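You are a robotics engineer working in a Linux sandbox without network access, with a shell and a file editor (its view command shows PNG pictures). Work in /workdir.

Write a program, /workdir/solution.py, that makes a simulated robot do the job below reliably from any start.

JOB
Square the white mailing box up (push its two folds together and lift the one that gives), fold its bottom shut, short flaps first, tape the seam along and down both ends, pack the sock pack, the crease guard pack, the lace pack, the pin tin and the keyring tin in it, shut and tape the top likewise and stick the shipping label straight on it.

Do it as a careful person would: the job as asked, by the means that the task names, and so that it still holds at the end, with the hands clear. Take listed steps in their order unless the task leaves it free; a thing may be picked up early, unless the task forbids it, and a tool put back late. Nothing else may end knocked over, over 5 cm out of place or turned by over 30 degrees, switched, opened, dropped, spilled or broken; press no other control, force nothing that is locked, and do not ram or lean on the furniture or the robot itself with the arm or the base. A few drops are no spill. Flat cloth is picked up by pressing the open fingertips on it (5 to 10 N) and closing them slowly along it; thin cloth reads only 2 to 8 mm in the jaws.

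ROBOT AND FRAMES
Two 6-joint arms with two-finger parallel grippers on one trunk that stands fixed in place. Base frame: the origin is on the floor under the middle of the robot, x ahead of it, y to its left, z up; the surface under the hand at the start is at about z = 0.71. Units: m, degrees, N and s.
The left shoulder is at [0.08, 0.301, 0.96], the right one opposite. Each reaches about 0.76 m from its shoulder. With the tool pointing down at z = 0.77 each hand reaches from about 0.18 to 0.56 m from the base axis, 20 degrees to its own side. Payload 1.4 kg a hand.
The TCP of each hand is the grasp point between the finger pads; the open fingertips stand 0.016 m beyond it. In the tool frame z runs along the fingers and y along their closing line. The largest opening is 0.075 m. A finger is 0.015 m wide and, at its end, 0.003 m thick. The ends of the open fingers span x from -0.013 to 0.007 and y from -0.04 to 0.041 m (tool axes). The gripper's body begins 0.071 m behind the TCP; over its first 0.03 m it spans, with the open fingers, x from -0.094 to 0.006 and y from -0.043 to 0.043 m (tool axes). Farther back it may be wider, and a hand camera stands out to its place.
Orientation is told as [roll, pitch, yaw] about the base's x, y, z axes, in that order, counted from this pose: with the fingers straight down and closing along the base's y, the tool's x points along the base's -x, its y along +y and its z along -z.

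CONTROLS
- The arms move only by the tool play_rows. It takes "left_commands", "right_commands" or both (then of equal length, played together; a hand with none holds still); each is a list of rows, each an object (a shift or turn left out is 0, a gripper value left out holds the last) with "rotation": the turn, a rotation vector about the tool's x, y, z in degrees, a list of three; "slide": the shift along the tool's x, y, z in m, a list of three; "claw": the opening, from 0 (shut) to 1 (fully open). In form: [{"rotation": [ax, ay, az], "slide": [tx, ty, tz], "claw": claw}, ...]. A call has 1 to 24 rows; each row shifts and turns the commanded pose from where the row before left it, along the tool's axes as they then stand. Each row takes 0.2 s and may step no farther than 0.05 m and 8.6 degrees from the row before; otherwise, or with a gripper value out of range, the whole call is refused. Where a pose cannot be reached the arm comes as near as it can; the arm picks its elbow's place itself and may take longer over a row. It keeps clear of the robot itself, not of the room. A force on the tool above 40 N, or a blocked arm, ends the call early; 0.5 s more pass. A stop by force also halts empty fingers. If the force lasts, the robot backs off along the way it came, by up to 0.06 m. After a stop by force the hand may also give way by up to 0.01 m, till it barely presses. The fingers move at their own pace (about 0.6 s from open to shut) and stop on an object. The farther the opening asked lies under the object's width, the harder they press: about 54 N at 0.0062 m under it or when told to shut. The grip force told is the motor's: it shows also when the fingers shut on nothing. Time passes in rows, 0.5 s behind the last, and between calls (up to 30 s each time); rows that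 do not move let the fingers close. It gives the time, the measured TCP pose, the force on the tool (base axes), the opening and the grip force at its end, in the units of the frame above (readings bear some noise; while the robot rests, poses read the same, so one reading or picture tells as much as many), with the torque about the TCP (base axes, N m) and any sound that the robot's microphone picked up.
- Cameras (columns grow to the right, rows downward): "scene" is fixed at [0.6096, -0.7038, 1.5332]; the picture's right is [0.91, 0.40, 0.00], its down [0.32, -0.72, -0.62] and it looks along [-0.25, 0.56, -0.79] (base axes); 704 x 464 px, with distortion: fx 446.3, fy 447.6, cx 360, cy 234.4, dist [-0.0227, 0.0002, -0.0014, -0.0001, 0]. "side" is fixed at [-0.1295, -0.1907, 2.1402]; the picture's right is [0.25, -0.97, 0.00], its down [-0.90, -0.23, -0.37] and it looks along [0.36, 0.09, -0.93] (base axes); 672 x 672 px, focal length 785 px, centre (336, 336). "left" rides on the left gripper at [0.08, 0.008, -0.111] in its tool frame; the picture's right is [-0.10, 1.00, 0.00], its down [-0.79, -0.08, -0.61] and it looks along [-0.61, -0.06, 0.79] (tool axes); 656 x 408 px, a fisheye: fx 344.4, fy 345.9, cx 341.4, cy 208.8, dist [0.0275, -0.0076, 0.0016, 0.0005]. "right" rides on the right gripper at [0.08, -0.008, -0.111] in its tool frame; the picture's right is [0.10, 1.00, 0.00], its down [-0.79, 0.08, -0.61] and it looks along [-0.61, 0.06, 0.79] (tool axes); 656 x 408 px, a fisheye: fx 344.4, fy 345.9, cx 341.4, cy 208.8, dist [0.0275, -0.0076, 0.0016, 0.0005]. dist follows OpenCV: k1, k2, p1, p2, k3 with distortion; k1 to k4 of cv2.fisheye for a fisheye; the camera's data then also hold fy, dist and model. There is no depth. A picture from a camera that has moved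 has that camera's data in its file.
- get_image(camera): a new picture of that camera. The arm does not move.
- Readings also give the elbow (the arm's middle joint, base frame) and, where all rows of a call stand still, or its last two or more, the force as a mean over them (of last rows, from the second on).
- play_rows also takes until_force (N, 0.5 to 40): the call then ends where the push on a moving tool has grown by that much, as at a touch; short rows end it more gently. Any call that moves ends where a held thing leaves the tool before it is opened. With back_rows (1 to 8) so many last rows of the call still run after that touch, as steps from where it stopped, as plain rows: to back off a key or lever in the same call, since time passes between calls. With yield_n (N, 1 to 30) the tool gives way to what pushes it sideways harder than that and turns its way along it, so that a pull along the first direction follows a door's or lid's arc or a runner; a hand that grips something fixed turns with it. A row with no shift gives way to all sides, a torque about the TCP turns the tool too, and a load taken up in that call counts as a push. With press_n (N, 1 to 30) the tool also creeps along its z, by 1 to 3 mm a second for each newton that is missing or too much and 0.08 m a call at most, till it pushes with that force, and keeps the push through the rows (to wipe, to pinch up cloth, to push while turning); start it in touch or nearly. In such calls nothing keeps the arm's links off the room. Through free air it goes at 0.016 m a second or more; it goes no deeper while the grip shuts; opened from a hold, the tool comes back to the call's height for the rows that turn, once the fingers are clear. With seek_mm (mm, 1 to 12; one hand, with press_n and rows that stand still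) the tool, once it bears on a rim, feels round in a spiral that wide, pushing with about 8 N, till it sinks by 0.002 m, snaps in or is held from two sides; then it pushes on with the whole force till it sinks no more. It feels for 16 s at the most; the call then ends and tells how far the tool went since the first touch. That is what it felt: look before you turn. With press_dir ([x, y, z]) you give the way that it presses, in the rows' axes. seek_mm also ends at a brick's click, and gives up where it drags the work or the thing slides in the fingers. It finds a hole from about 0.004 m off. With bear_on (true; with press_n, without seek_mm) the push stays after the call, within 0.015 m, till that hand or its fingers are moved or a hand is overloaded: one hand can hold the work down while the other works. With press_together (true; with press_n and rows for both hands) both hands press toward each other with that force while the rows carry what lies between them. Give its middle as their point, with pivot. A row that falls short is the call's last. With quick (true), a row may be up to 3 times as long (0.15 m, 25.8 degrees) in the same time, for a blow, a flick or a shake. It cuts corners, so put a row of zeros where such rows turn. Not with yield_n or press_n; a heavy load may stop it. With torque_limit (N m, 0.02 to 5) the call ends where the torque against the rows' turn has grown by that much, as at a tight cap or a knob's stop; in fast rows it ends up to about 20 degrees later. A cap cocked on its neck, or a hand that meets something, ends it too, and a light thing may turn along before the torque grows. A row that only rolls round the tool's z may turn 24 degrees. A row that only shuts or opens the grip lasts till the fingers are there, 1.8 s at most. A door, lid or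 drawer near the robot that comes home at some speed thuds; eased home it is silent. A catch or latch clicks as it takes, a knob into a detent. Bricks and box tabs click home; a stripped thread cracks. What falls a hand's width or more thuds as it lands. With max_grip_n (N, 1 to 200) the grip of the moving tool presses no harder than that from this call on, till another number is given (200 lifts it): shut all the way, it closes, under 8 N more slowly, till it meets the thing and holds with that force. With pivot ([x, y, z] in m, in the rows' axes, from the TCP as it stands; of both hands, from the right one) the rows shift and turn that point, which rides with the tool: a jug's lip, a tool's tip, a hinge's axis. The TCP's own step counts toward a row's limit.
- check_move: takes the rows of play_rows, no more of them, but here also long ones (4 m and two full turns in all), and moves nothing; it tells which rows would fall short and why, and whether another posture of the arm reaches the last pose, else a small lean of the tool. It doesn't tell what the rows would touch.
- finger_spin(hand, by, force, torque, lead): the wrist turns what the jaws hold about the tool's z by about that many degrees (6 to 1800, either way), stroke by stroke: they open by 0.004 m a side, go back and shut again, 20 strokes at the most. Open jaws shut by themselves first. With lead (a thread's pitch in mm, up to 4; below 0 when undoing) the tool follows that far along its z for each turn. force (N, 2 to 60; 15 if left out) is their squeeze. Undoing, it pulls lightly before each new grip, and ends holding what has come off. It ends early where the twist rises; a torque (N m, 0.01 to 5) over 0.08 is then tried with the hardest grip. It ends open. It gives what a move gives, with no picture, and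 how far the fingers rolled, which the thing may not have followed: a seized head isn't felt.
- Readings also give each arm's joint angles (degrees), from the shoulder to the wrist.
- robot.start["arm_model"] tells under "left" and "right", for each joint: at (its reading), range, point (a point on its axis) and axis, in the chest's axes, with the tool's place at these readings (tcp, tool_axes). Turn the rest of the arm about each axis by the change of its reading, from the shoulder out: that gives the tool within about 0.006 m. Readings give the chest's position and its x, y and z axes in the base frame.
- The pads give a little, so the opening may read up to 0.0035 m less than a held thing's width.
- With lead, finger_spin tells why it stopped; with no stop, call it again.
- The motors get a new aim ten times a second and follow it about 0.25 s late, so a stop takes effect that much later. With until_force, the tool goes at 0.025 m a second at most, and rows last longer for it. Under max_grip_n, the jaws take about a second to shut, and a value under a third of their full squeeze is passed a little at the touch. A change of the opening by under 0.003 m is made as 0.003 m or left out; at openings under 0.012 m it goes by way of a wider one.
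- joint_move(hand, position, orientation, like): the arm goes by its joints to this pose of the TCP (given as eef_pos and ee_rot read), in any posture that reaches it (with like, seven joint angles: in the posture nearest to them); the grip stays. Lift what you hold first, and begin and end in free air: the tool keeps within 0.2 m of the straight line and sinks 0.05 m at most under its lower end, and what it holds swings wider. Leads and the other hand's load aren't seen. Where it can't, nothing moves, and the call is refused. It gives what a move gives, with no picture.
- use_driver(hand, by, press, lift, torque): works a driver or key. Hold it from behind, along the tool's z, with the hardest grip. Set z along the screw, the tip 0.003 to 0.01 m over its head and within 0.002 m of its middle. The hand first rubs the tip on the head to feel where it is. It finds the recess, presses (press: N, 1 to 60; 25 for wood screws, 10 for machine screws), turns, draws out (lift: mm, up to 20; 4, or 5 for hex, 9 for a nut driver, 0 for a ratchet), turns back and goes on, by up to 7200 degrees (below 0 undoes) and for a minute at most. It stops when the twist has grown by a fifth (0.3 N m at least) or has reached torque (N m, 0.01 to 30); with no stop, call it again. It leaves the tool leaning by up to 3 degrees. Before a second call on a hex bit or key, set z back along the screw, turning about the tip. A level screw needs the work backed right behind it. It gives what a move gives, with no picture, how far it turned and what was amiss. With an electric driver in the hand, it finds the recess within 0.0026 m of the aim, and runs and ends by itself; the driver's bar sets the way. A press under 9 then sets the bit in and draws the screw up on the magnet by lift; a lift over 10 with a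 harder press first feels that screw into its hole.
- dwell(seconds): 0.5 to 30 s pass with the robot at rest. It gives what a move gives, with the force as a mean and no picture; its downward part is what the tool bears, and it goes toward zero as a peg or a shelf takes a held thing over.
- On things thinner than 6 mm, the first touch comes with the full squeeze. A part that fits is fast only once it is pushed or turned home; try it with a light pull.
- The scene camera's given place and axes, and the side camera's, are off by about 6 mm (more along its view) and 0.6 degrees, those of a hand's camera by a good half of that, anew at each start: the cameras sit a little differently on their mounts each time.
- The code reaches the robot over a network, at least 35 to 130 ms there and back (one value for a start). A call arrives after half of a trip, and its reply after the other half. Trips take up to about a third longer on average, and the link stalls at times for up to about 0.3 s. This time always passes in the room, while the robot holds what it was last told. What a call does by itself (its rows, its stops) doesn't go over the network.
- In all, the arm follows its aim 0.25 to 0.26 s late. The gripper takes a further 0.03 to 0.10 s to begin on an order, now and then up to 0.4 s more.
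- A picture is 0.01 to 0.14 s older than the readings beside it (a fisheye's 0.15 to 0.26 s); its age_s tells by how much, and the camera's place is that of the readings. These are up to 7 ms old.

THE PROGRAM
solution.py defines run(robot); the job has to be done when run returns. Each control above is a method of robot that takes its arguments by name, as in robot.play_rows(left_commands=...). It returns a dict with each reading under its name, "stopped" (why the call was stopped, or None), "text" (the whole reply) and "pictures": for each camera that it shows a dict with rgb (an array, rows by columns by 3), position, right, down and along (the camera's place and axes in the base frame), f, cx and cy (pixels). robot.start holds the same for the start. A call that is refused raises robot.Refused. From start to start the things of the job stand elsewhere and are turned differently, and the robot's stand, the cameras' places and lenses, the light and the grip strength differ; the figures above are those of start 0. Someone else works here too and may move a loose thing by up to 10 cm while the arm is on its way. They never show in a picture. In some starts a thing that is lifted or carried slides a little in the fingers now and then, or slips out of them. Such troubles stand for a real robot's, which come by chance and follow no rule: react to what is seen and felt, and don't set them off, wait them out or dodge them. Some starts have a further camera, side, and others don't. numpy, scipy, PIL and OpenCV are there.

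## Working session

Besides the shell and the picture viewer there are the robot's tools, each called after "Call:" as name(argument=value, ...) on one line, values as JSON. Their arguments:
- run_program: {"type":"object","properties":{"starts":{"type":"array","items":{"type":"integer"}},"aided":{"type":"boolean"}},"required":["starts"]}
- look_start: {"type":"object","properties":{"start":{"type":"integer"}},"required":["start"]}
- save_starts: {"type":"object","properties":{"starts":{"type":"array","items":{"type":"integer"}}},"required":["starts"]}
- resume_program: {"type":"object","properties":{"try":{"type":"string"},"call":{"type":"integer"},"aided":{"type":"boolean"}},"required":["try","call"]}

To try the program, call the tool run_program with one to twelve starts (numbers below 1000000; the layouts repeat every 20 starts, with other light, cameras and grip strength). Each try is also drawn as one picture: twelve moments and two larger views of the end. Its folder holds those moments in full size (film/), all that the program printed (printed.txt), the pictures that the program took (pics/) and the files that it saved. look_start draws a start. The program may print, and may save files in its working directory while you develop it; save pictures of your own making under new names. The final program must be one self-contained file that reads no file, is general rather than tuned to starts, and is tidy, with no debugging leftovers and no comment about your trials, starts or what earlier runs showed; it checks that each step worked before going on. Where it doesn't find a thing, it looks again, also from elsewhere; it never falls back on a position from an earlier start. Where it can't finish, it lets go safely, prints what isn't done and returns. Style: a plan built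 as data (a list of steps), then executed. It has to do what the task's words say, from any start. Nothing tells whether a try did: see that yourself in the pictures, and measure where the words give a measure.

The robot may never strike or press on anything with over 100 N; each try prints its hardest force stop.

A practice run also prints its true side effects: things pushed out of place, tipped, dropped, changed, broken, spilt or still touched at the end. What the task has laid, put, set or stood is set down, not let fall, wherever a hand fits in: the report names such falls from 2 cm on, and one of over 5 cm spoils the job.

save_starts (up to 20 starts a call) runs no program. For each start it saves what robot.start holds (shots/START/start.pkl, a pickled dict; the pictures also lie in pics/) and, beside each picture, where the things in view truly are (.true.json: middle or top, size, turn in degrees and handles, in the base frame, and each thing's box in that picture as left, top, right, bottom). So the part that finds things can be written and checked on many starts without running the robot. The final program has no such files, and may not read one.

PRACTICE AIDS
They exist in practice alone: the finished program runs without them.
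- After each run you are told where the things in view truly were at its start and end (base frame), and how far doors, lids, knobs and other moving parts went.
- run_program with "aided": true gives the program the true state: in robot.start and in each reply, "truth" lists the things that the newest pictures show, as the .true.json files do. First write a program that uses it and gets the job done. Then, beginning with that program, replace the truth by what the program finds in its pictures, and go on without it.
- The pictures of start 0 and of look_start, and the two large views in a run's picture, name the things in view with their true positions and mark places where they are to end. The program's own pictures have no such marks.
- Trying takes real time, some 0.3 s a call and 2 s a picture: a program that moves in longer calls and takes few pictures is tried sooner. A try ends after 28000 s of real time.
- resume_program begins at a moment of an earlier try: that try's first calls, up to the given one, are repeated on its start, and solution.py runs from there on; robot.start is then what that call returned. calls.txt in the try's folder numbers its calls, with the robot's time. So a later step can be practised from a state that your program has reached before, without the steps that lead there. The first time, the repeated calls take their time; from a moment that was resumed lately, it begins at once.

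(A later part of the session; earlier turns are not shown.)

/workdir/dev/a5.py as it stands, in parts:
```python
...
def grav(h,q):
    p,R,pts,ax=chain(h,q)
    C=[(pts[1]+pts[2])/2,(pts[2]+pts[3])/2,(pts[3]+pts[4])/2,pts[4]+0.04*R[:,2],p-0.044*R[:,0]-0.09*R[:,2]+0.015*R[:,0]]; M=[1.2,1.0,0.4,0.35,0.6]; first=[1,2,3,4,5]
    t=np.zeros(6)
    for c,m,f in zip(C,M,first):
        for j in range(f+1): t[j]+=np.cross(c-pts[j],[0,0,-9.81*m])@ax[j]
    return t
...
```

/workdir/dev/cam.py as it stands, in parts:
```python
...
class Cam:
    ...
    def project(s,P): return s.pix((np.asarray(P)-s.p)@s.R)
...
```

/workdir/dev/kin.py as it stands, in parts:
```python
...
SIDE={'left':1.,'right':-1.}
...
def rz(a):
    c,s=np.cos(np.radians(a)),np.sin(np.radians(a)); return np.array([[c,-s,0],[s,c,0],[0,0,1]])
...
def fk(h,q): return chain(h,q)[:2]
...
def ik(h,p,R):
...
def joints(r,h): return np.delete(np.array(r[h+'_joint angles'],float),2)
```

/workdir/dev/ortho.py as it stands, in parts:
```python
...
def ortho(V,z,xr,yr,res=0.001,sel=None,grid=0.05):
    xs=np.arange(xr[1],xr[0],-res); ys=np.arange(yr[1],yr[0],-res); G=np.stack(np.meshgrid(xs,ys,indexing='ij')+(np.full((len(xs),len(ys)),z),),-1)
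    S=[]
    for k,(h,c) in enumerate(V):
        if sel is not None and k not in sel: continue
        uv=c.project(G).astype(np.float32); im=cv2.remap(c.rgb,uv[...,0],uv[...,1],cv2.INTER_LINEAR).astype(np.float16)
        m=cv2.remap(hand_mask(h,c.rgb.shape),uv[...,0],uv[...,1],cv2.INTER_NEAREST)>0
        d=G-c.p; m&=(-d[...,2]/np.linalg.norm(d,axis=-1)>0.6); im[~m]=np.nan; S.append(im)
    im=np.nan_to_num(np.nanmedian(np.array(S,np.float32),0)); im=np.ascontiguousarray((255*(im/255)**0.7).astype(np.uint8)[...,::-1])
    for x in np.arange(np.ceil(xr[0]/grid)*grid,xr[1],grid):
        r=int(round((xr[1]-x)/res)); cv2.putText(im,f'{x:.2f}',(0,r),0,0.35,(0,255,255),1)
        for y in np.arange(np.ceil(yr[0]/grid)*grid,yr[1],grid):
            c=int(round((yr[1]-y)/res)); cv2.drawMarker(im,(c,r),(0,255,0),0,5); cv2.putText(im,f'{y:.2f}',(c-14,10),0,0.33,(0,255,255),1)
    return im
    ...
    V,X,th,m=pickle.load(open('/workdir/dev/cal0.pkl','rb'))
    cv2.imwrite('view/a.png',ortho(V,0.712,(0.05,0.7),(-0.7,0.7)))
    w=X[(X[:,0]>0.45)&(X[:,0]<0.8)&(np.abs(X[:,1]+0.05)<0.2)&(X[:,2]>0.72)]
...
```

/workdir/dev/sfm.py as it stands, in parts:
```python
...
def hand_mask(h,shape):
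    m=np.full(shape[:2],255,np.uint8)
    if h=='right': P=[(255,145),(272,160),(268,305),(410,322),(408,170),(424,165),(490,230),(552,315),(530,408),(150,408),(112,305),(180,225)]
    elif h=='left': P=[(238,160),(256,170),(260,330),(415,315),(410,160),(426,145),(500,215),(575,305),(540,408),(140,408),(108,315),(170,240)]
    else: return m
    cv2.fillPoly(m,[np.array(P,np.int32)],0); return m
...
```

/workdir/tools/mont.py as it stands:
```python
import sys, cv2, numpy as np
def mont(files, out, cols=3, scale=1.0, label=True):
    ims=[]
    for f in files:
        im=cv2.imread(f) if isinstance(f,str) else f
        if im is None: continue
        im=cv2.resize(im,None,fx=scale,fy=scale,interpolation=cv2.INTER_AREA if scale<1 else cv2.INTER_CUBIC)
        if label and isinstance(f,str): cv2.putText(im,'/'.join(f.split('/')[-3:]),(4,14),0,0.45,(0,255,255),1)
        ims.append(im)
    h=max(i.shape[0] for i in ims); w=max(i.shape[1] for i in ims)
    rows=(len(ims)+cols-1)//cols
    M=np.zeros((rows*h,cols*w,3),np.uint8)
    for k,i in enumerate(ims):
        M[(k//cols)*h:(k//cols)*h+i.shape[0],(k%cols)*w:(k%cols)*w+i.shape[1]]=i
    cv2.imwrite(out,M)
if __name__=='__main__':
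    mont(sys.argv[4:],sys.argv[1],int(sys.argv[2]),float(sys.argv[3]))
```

View /workdir/view/a.png

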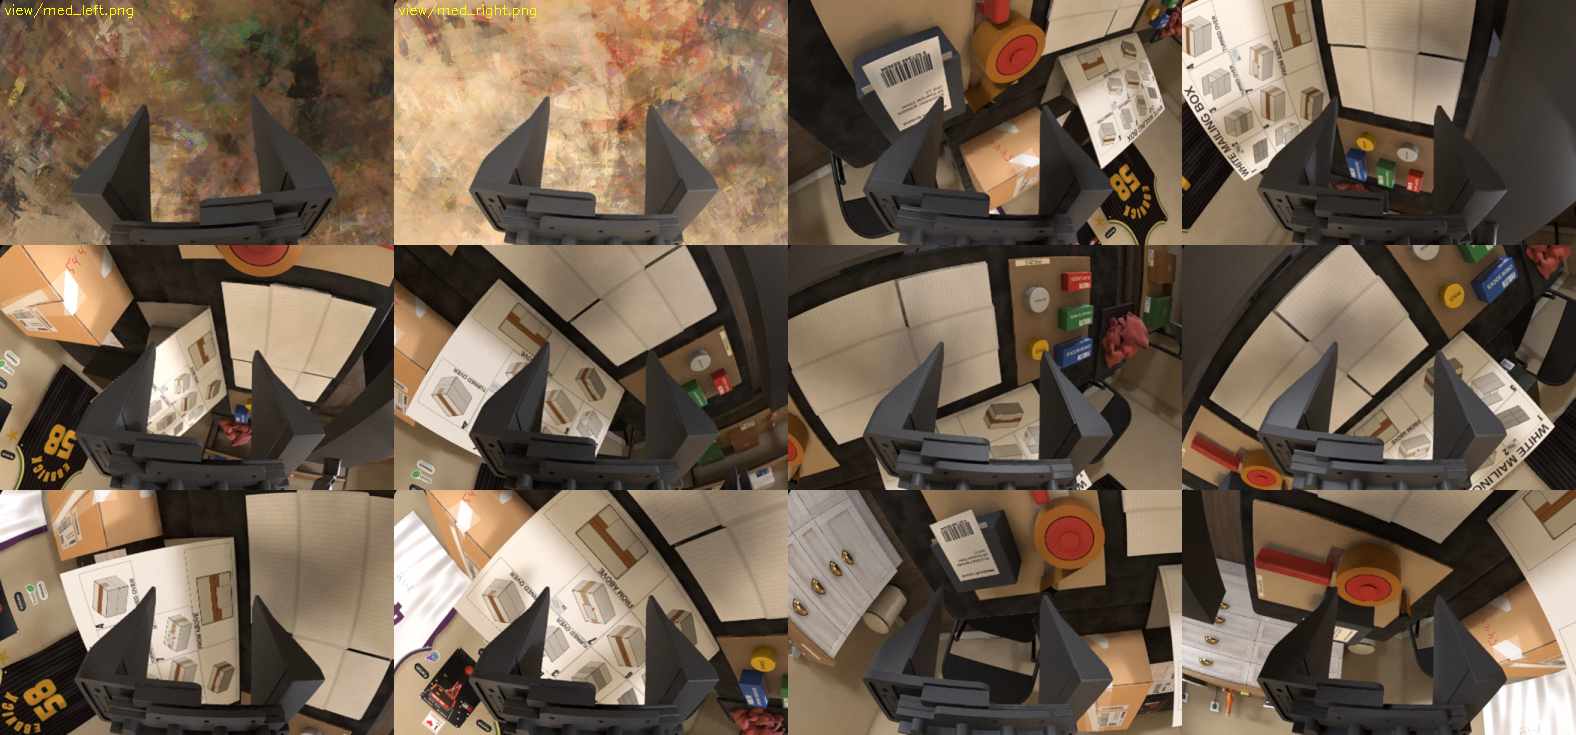

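```bash
cd /workdir; sed -i 's/ortho(V,0.712,(0.05,0.7),(-0.7,0.7))/ortho(V,0.712,(0.05,0.7),(-0.7,0.7),res=0.0012,sel=range(0,65,2))/' dev/ortho.py; sed -i 's/im=np.nan_to_num(np.nanmedian(np.array(S,np.float32),0))/S=np.array(S); im=np.nan_to_num(np.concatenate([np.nanmedian(S[:,i:i+40].astype(np.float32),0) for i in range(0,S.shape[1],40)]))/' dev/ortho.py; python3 dev/ortho.py 2>/dev/null
```

```text
0.72 [0.5247 0.0823 0.7417] 82 -0.212 0.15
0.76 [0.5489 0.0172 0.7809] 111 -0.118 0.15
0.8 [0.5737 0.0328 0.8223] 105 -0.248 0.148
0.84 [0.5973 0.0268 0.8598] 108 -0.237 0.138
0.88 [0.6221 0.0187 0.901 ] 69 -0.152 0.145
0.92 [0.6456 0.0371 0.9423] 139 -0.1 0.15
label [ 0.3906 -0.5126  0.7826]
sock [0.4335 0.3812 0.7444]
```

View /workdir/view/a.png

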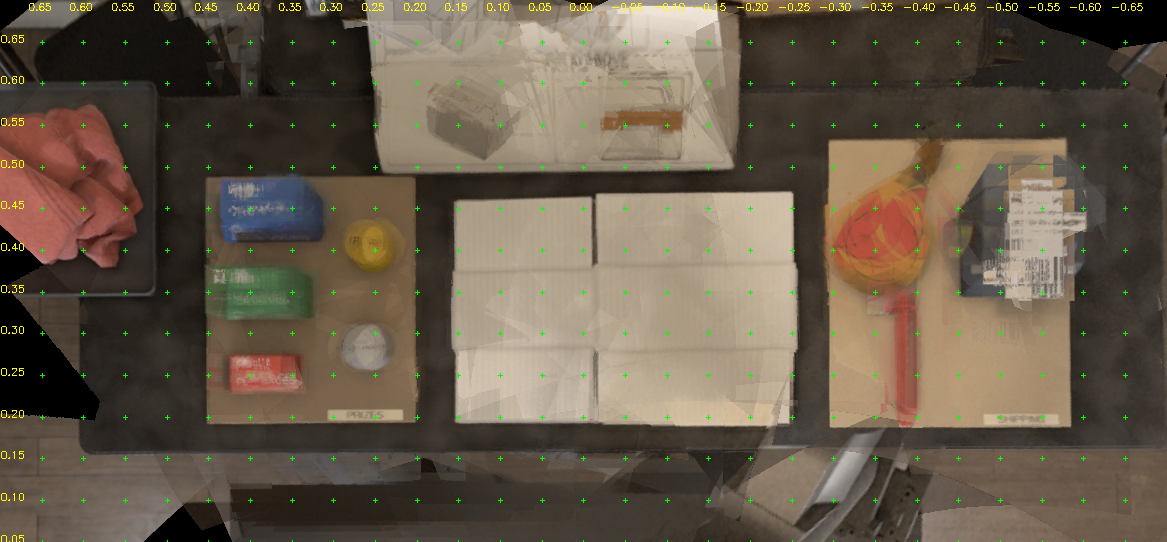

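```bash
cd /workdir; cat > dev/a8.py <<'E'
import sys,json,glob; sys.path.insert(0,'/workdir/dev')
from sfm import *
from scipy.optimize import least_squares
from scipy.ndimage import map_coordinates
for s in sys.argv[1:]:
    V,X,th,mount=pickle.load(open(f'/workdir/dev/cal{s}.pkl','rb')); P,R,X,en,cnt=pickle.load(open(f'/workdir/dev/free{s}.pkl','rb'))
    L,_=pickle.load(open(f'/workdir/dev/tr{s}.pkl','rb')); T={}
    for v in L:
        for tr in v[2].get('truths',{}).values():
            for t in tr: T[t['name']]=t
    segs=[]
    for n in('prize board','tan work board'):
        t=T[n]; A=rz(t['yaw']); c=np.array(t['centre']); c[2]=0.716; a,b=t['size'][0]/2,t['size'][1]/2
        C=[c+A@[x,y,0] for x,y in((a,b),(-a,b),(-a,-b),(a,-b))]
        for i in range(4):
            u,v=C[i],C[(i+1)%4]; nrm=np.cross(v-u,[0,0,1]); nrm/=np.linalg.norm(nrm)
            for f in np.linspace(.08,.92,12): segs.append((u+(v-u)*f,nrm))
    S=np.array([a for a,b in segs]); N=np.array([b for a,b in segs])
    def tf(x,p): return (1+x[6])*(p-[.3,0,1])@Rot.from_rotvec(x[:3]).as_matrix().T+[.3,0,1]+x[3:6]
    x=np.zeros(7); G=[cv2.GaussianBlur(c.rgb.astype(np.float32).mean(2),(0,0),0.7) for h,c in V]
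    for k,(h,c) in enumerate(V): c.p=P[k];c.R=R[k]
    for rng in(20,12,6,4,3):
        O=[]
        for k,(h,c) in enumerate(V):
            if cnt[k]<100 or h not in SIDE: continue
            far=((c.p-S)*N).sum(1)<0; s_,n_=S[far],N[far]
            uv=c.project(tf(x,s_)); t=c.project(tf(x,s_+0.002*np.cross(n_,[0,0,1])))-uv; nn=np.c_[-t[:,1],t[:,0]]; nn/=np.linalg.norm(nn,axis=1)[:,None]
            nn*=np.sign(((c.project(tf(x,s_+0.002*n_))-uv)*nn).sum(1))[:,None]
            ok=(uv>20).all(1)&(uv<[636,388]).all(1); m=hand_mask(h,c.rgb.shape); ok[ok]=m[uv[ok,1].astype(int),uv[ok,0].astype(int)]>0
            if not ok.any(): continue
            uv,nn,s_=uv[ok],nn[ok],s_[ok]; d=np.arange(-rng-1,rng+1.01,0.25); Q=uv[:,None]+nn[:,None]*d[None,:,None]
            I=map_coordinates(G[k],[Q[...,1],Q[...,0]],order=1); g=I[:,:-8]-I[:,8:]; j=g.argmax(1); ok=g.max(1)>15
            O.append((c,s_[ok],(uv+nn*d[4:-4][j][:,None])[ok],nn[ok]))
        f=least_squares(lambda x:np.concatenate([((c.project(tf(x,s_))-o)*nn).sum(1) for c,s_,o,nn in O]),x,loss='cauchy',f_scale=max(rng/5,.7),x_scale=0.01); x=f.x
    print(s,np.degrees(x[:3]),x[3:],np.median(np.abs(f.fun)),len(f.fun))
    Gm=Rot.from_rotvec(x[:3]).as_matrix()
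    P=(P-[.3,0,1]-x[3:6])@Gm/(1+x[6])+[.3,0,1]; R=Gm.T@R; X=(X-[.3,0,1]-x[3:6])@Gm/(1+x[6])+[.3,0,1]
    c=T['shipping label']['centre']; k=X[(np.abs(X-c)<[.05,.035,.02]).all(1)]; print('label',np.median(k,0))
    c=T['sock pack']['centre']; k=X[(np.abs(X-c)<[.02,.05,.04]).all(1)]; print('sock',np.median(k,0))
    pickle.dump((P,R,X,en,cnt),open(f'/workdir/dev/true{s}.pkl','wb'))
E
export OMP_NUM_THREADS=1 OPENBLAS_NUM_THREADS=1; python3 dev/a8.py 0 11 17
cat > dev/a9.py <<'E'
import sys; sys.path.insert(0,'/workdir/dev')
from sfm import *
from a5 import grav
from scipy.optimize import least_squares
for s in sys.argv[1:]:
    V,_=pickle.load(open(f'/workdir/dev/tr{s}.pkl','rb')); P,R,X,en,cnt=pickle.load(open(f'/workdir/dev/true{s}.pkl','rb'))
    D=[]
    for k,(h,c,d) in enumerate(V):
        if h in SIDE and cnt[k]>70:
            q=joints(d,h); p,Q=fk(h,q); qc=ik(h,*d['cmd'][h])
            D.append((h,k,q,Q.T@(c.p-p),Q.T@c.R,grav(h,q),np.clip((qc-q)/0.3,-1,1)))
    for name,use in (('off+mount',[0,1]),('+flex+dir',[0,1,2,4]),('all',[0,1,2,3,4,5])):
        sig=np.array([[2]*6,[.003]*3+[.35]*3,[.3,.3,.3,1,1,1],[1]*6,[1]*6,[2]*6]); mk=np.zeros((6,6)); mk[use]=1
        def res(x):
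            G=Rot.from_rotvec(x[:3]*0.001).as_matrix(); t=x[3:6]*0.0003; sc=1+x[6]*0.001; out=[]; A=x[7:].reshape(2,6,6)*sig*mk
            for h,k,q,mp,mR,g,dr in D:
                a=A[int(h=='right')]; p,Q=fk(h,q+a[0]+a[2]*g+a[3]*np.tanh(g/0.1)+a[4]*dr+a[5]*np.radians(q-[0,20,90,60,90,0]))
                out.append(np.r_[(p+Q@(mp+a[1,:3])-(sc*G@(P[k]-[.3,0,.72])+[.3,0,.72]+t))/0.001,np.degrees(Rot.from_matrix(Q@Rot.from_rotvec(np.radians(a[1,3:])).as_matrix()@mR@(G@R[k]).T).as_rotvec())/0.15])
            return np.r_[np.ravel(out),x]
        f=least_squares(res,np.zeros(79),method='lm',max_nfev=600); r=f.fun[:-79].reshape(-1,6)
        print(s,name,'rms mm',np.sqrt((r[:,:3]**2).mean(0)).round(2),'deg',(np.sqrt((r[:,3:]**2).mean(0))*0.15).round(2),f.x[:7].round(2))
        if name!='off+mount':
            A=f.x[7:].reshape(2,6,6)*sig*mk; A[:,1,:3]*=1000
            for u in use: print('     ',['off','mount','flex','gsign','dir','gain'][u],A[0,u].round(2),A[1,u].round(2))
E
(python3 dev/a9.py 0 11 >/tmp/o1 & python3 dev/a9.py 17 >/tmp/o2; wait); cat /tmp/o1 /tmp/o2
```

```text
0 [0.3389 0.4662 0.9679] [ 0.0007 -0.0026 -0.0009 -0.0007] 0.2507665373434923 1047
label [ 0.3848 -0.5121  0.7915]
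sock [0.4378 0.3779 0.7533]
11 [-0.6791  1.0278 -0.3148] [ 0.0033  0.0013  0.0026 -0.0009] 0.24669287668361445 837
label [ 0.5161 -0.5196  0.7912]
sock [0.5857 0.372  0.753 ]
17 [ 0.2973 -0.0956 -0.2157] [-0.0017  0.0018 -0.0014 -0.0001] 0.2531230190335392 749
label [ 0.4988 -0.4593  0.7911]
sock [0.5866 0.425  0.7515]
0 off+mount rms mm [0.73 0.87 0.63] deg [0.24 0.2  0.16] [ 0.05  8.91  2.9  -3.29  0.55 -0.96  2.71]
0 +flex+dir rms mm [0.67 0.71 0.54] deg [0.18 0.13 0.06] [-0.44  9.64  2.88 -2.92  0.47 -1.13  2.32]
      off [ 0.04  0.54 -0.85  0.35  0.53 -2.08] [ 0.63  0.1  -1.09  0.05  1.9   2.12]
      mount [-2.17  4.08  0.92 -0.35 -0.02 -0.04] [ 3.22 -0.2  -5.64 -0.02 -0.03  0.06]
      flex [0.   0.04 0.05 0.42 0.47 0.18] [0.   0.07 0.1  0.46 0.56 0.17]
      dir [-0.2  -0.06 -0.01 -0.02 -0.04 -0.04] [-0.19 -0.03 -0.   -0.   -0.04 -0.07]
0 all rms mm [0.54 0.64 0.52] deg [0.17 0.12 0.07] [-0.25  9.73  2.36 -2.48  0.38 -0.84  2.56]
      off [ 0.06 -0.64 -0.62  0.42  0.53 -2.11] [ 0.6  -0.72 -0.41  0.04  1.88  2.13]
      mount [-2.09  4.07  0.89 -0.35 -0.01 -0.04] [ 3.32 -0.23 -5.74 -0.02 -0.    0.06]
      flex [ 0.    0.26 -0.03  0.01  0.31 -0.02] [ 0.    0.22 -0.04  0.29  0.32 -0.03]
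      gsign [ 0.   -0.16 -0.15  0.16  0.05 -0.05] [ 0.   -0.18 -0.1   0.14  0.18 -0.03]
      dir [-0.16 -0.08 -0.04 -0.01 -0.05 -0.03] [-0.2  -0.03 -0.01 -0.03 -0.04 -0.06]
      gain [-0.14 -1.2   0.36  0.02  0.02 -0.01] [ 0.01 -0.95  0.15  0.1   0.26 -0.04]
11 off+mount rms mm [0.85 1.18 0.88] deg [0.24 0.17 0.15] [-0.23  9.95  5.44  1.78  4.44 -0.83  1.21]
11 +flex+dir rms mm [0.76 1.05 0.65] deg [0.17 0.11 0.1 ] [-0.88 10.53  5.06  1.5   3.89 -0.77  1.06]
      off [ 0.4   0.21 -0.56  0.12  2.19  0.07] [ 0.14 -0.46  0.24 -1.67 -0.82 -1.69]
      mount [ 7.69  0.   -2.21 -0.07 -0.13  0.03] [ 2.86 -2.53  3.52  0.05 -0.49  0.02]
      flex [ 0.    0.06  0.04  0.43  0.77 -0.39] [ 0.    0.09 -0.05  0.47  0.62  0.12]
      dir [-0.2  -0.09 -0.03 -0.02  0.02 -0.03] [-0.03 -0.08 -0.03  0.02 -0.11 -0.02]
11 all rms mm [0.69 1.   0.61] deg [0.17 0.11 0.11] [-0.91 10.66  4.5   1.83  3.43 -0.66  0.97]
      off [ 0.44 -0.23 -0.4   0.08  2.17  0.06] [ 0.1  -0.25  0.76 -1.76 -0.83 -1.68]
      mount [ 7.77 -0.06 -2.4  -0.07 -0.13  0.03] [ 2.73 -2.53  3.47  0.06 -0.51  0.02]
      flex [ 0.    0.14  0.01  0.2   0.23 -0.05] [ 0.    0.06 -0.18  0.57  0.01  0.02]
      gsign [ 0.   -0.06 -0.1   0.08  0.12 -0.15] [ 0.   -0.06  0.19  0.12  0.07  0.09]
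      dir [-0.15 -0.1  -0.04 -0.02  0.02 -0.02] [-0.05 -0.07 -0.03 -0.   -0.1  -0.04]
      gain [-0.2  -0.55  0.06 -0.05 -0.06 -0.01] [ 0.03  0.06 -0.13  0.15 -0.2   0.05]
17 off+mount rms mm [1.88 2.35 1.45] deg [0.22 0.18 0.15] [  3.33   4.58 -19.72  -3.35  -5.9   -0.96   1.37]
17 +flex+dir rms mm [1.74 2.31 1.  ] deg [0.16 0.14 0.13] [  3.63   5.26 -18.79  -3.59  -4.8   -0.71   1.54]
      off [ 0.94 -1.29  1.57 -2.66  0.21  0.11] [-1.97  1.44 -2.08  3.24 -2.12 -0.67]
      mount [-6.58  1.26 -0.85 -0.07  0.32 -0.  ] [ 2.65  3.59 -3.25  0.11 -0.12 -0.12]
      flex [ 0.    0.11 -0.24  0.87  0.47  0.34] [ 0.   -0.01  0.18  0.21  0.72 -0.71]
      dir [-0.1  -0.02 -0.02 -0.04 -0.08 -0.1 ] [-0.31 -0.02  0.   -0.01  0.04 -0.09]
17 all rms mm [1.4  2.   1.01] deg [0.15 0.14 0.22] [  3.48   5.52 -16.49  -2.78  -3.21  -0.62   1.6 ]
      off [ 0.8  -1.71  1.96 -2.68  0.22  0.12] [-1.72  0.41 -2.34  3.34 -2.21 -0.71]
      mount [-6.63  1.34 -0.82 -0.07  0.35 -0.01] [ 2.96  3.45 -3.63  0.21 -0.04 -0.13]
      flex [ 0.    0.21 -0.41  0.85  0.58  0.03] [ 0.    0.16  0.26 -0.61  0.6  -0.04]
      gsign [ 0.   -0.43  0.49  0.12  0.07  0.2 ] [ 0.    0.1  -0.58  0.2   0.31 -0.38]
      dir [-0.13 -0.02 -0.03 -0.04 -0.05 -0.15] [-0.16 -0.03 -0.04 -0.08  0.02 -0.12]
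      gain [ 0.3  -0.78 -0.03  0.15  0.18  0.08] [-0.53 -0.92  0.57 -0.07  0.5  -0.06]
```

```bash
cd /workdir; cat > dev/a9.py <<'E'
import sys; sys.path.insert(0,'/workdir/dev')
from sfm import *
from a5 import grav
from scipy.optimize import least_squares
for s in sys.argv[1:]:
  V,_=pickle.load(open(f'/workdir/dev/tr{s}.pkl','rb')); P,R,X,en,cnt=pickle.load(open(f'/workdir/dev/true{s}.pkl','rb'))
  for hh in SIDE:
    D=[]
    for k,(h,c,d) in enumerate(V):
        if h==hh and cnt[k]>70:
            q=joints(d,h); p,Q=fk(h,q); qc=ik(h,*d['cmd'][h])
            D.append((h,k,q,Q.T@(c.p-p),Q.T@c.R,grav(h,q),np.clip((qc-q)/0.3,-1,1)))
    for name,use in (('base',[0,1,2,3,4]),):
        sig=np.array([[2]*6,[.003]*3+[.35]*3,[.3,.3,.3,1,1,1],[.02]*3+[1,1,1e-6],[1]*6,[2]*6]); mk=np.zeros((6,6)); mk[use]=1
        def res(x):
            out=[]; a=x.reshape(6,6)*sig*mk; b=np.array([.06,.3*SIDE[hh],.96]); G=Rot.from_rotvec(np.radians(a[3,3:])).as_matrix(); E=[]
            for h,k,q,mp,mR,g,dr in D:
                p,Q=fk(h,q+a[0]+a[2]*g+a[4]*dr); p=G@(p-b)+b+a[3,:3]; Q=G@Q; E.append(p-fk(h,q)[0])
                out.append(np.r_[(p+Q@(mp+a[1,:3])-P[k])/0.0007,np.degrees(Rot.from_matrix(Q@Rot.from_rotvec(np.radians(a[1,3:])).as_matrix()@mR@R[k].T).as_rotvec())/0.1])
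            res.E=np.array(E)
            return np.r_[np.ravel(out),x]
        f=least_squares(res,np.zeros(36),method='lm',max_nfev=900); r=f.fun[:-36].reshape(-1,6)
        print(s,hh,name,'rms mm',(np.sqrt((r[:,:3]**2).mean(0))*.7).round(2),'deg',(np.sqrt((r[:,3:]**2).mean(0))*0.1).round(2),'tcp err',(res.E.mean(0)*1000).round(1),(res.E.std(0)*1000).round(1))
        A=f.x.reshape(6,6)*sig*mk; A[[1,3],:3]*=1000
        print('   ',*[str(['off','mount','flex','base','dir','gain'][u])+str(A[u].round(2)) for u in use])
E
export OMP_NUM_THREADS=1 OPENBLAS_NUM_THREADS=1;(python3 dev/a9.py 0 11 >/tmp/o1 & python3 dev/a9.py 17 >/tmp/o2; wait); cat /tmp/o1 /tmp/o2
```

```text
0 left base rms mm [0.35 0.3  0.42] deg [0.05 0.09 0.05] tcp err [ 1.5  0.9 -1.1] [1.5 1.3 1.3]
    off[ 0.23  0.67  0.58 -0.45  0.47 -2.03] mount[-2.34  4.23  1.13 -0.33 -0.01 -0.07] flex[ 0.    0.04 -0.01  0.46  0.62  0.34] base[ 2.09 -0.56  0.74  0.04 -1.11  0.  ] dir[-0.19 -0.07 -0.03 -0.02 -0.09 -0.05]
0 right base rms mm [0.5  0.51 0.39] deg [0.04 0.07 0.07] tcp err [ 0.4  0.2 -0.8] [1.6 1.2 2. ]
    off[ 0.41  0.33 -0.5  -0.33  1.77  2.11] mount[ 3.11 -0.27 -5.4  -0.04 -0.01  0.06] flex[0.   0.06 0.09 0.45 0.64 0.32] base[-1.49  1.28 -1.14 -0.02 -0.92  0.  ] dir[-0.19 -0.03 -0.01 -0.02 -0.1  -0.07]
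11 left base rms mm [0.35 0.48 0.4 ] deg [0.04 0.06 0.08] tcp err [ 1.   1.2 -0.7] [1.5 1.3 2.3]
    off[ 0.66  0.35  0.64 -0.43  2.26  0.04] mount[ 7.75  0.16 -2.42 -0.04 -0.08  0.01] flex[ 0.    0.05 -0.02  0.56  0.79 -0.26] base[ 1.3  -1.56 -0.65 -0.08 -1.2   0.  ] dir[-0.17 -0.06 -0.03 -0.04 -0.06 -0.04]
11 right base rms mm [0.64 0.66 0.52] deg [0.05 0.04 0.1 ] tcp err [-0.5  1.5  1.7] [1.5 3.7 2.4]
    off[-0.25  0.07  0.03 -2.05 -0.93 -1.72] mount[ 2.6  -2.43  4.76  0.07 -0.47  0.01] flex[0.   0.06 0.01 0.37 0.68 0.03] base[-6.68 -0.46 -0.01 -0.02 -0.64 -0.  ] dir[-0.09 -0.07 -0.03  0.   -0.1  -0.04]
17 left base rms mm [0.47 0.42 0.4 ] deg [0.05 0.07 0.1 ] tcp err [-0.2 -2.4  2.3] [1.7 4.8 3.6]
    off[ 0.02  0.22  0.14 -3.2   0.16  0.22] mount[-7.03  1.47  1.36 -0.08  0.34 -0.06] flex[ 0.    0.05 -0.    0.48  0.74  0.84] base[-10.75  -1.16   2.11  -0.16  -0.56  -0.  ] dir[-0.16 -0.02 -0.01 -0.01 -0.07 -0.06]
17 right base rms mm [0.68 0.47 0.56] deg [0.06 0.08 0.09] tcp err [ 3.1 -2.7 -4.2] [2.3 7.1 3.5]
    off[-0.79  0.22  0.22  2.96 -2.09 -0.53] mount[ 3.4   3.49 -5.66 -0.   -0.08 -0.12] flex[ 0.    0.04 -0.01  0.54  0.66 -0.53] base[13.27 -0.15 -2.64 -0.2  -0.75 -0.  ] dir[-0.15 -0.05 -0.01 -0.01 -0.07 -0.05]
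```

```bash
cd /workdir
cat > dev/a10.py <<'E'
import sys; sys.path.insert(0,'/workdir/dev'); sys.path.insert(0,'/workdir/tools')
from ortho import *
from mont import mont
V,X,th,m=pickle.load(open('/workdir/dev/cal0.pkl','rb')); P,R,X,en,cnt=pickle.load(open(f'/workdir/dev/true0.pkl','rb'))
for k,(h,c) in enumerate(V): c.p=P[k];c.R=R[k]
if __name__=='__main__':
    sel=[k for k,(h,c) in enumerate(V) if h=='right' and cnt[k]>25]
    mont([ortho(V,z,(0.19,0.54),(-0.6,-0.28),res=0.0006,sel=sel,grid=0.05) for z in (0.718,0.757,0.771)],'view/a.png',3,1)
    for k in sel:
        c=V[k][1]; uv=c.project([0.48,-0.40,0.745]); print(k,cnt[k],c.p.round(2),uv.round(0),end=' | ')
E
python3 dev/a10.py 2>/dev/null
```

```text
0 201 [ 0.18 -0.04  1.09] [ 98. 194.] | 4 223 [ 0.2  -0.52  0.96] [324. 150.] | 5 393 [ 0.22 -0.16  1.07] [ 194. -237.] | 6 261 [ 0.36 -0.46  1.01] [326. -72.] | 7 228 [ 0.27 -0.14  1.08] [ 45. -65.] | 8 225 [ 0.2  -0.02  1.09] [  7. 372.] | 9 268 [0.2  0.08 1.08] [162. 404.] | 10 268 [ 0.31 -0.22  1.04] [ 374. -132.] | 11 368 [ 0.29 -0.1   0.96] [ 161. -174.] | 12 92 [ 0.26 -0.35  1.06] [438. 143.] | 13 74 [ 0.31 -0.1   0.96] [359. 185.] | 14 94 [ 0.24 -0.31  1.  ] [401. 139.] | 15 166 [ 0.36 -0.28  0.96] [-114.  -85.] | 16 102 [ 0.31 -0.25  0.98] [-131. -221.] | 17 172 [ 0.3  -0.42  1.03] [239. -32.] | 18 55 [ 0.19 -0.44  1.08] [493. 231.] | 19 82 [ 0.26 -0.19  1.01] [296. 367.] | 20 385 [ 0.23 -0.16  0.93] [118. 174.] | 21 131 [ 0.18 -0.35  0.96] [326. 216.] | 22 357 [ 0.22 -0.16  1.02] [ -73. -299.] | 23 253 [ 0.22 -0.13  0.99] [ -23. -267.] | 24 81 [ 0.35 -0.33  1.07] [314. 137.] | 25 59 [ 0.29 -0.18  0.94] [513. 116.] | 26 227 [0.28 0.02 0.98] [ 52. 451.] | 27 267 [ 0.27 -0.43  0.93] [281. -72.] | 28 107 [ 0.25 -0.38  0.96] [446.  -8.] | 29 193 [ 0.3  -0.14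  1.05] [306.  11.] | 30 196 [ 0.28 -0.15  1.01] [-116.  259.] | 31 373 [ 0.18 -0.33  1.06] [196. -28.] | 32 362 [ 0.28 -0.09  1.03] [-167.   39.] | 33 75 [ 0.22 -0.1   1.02] [436. 217.] | 
```

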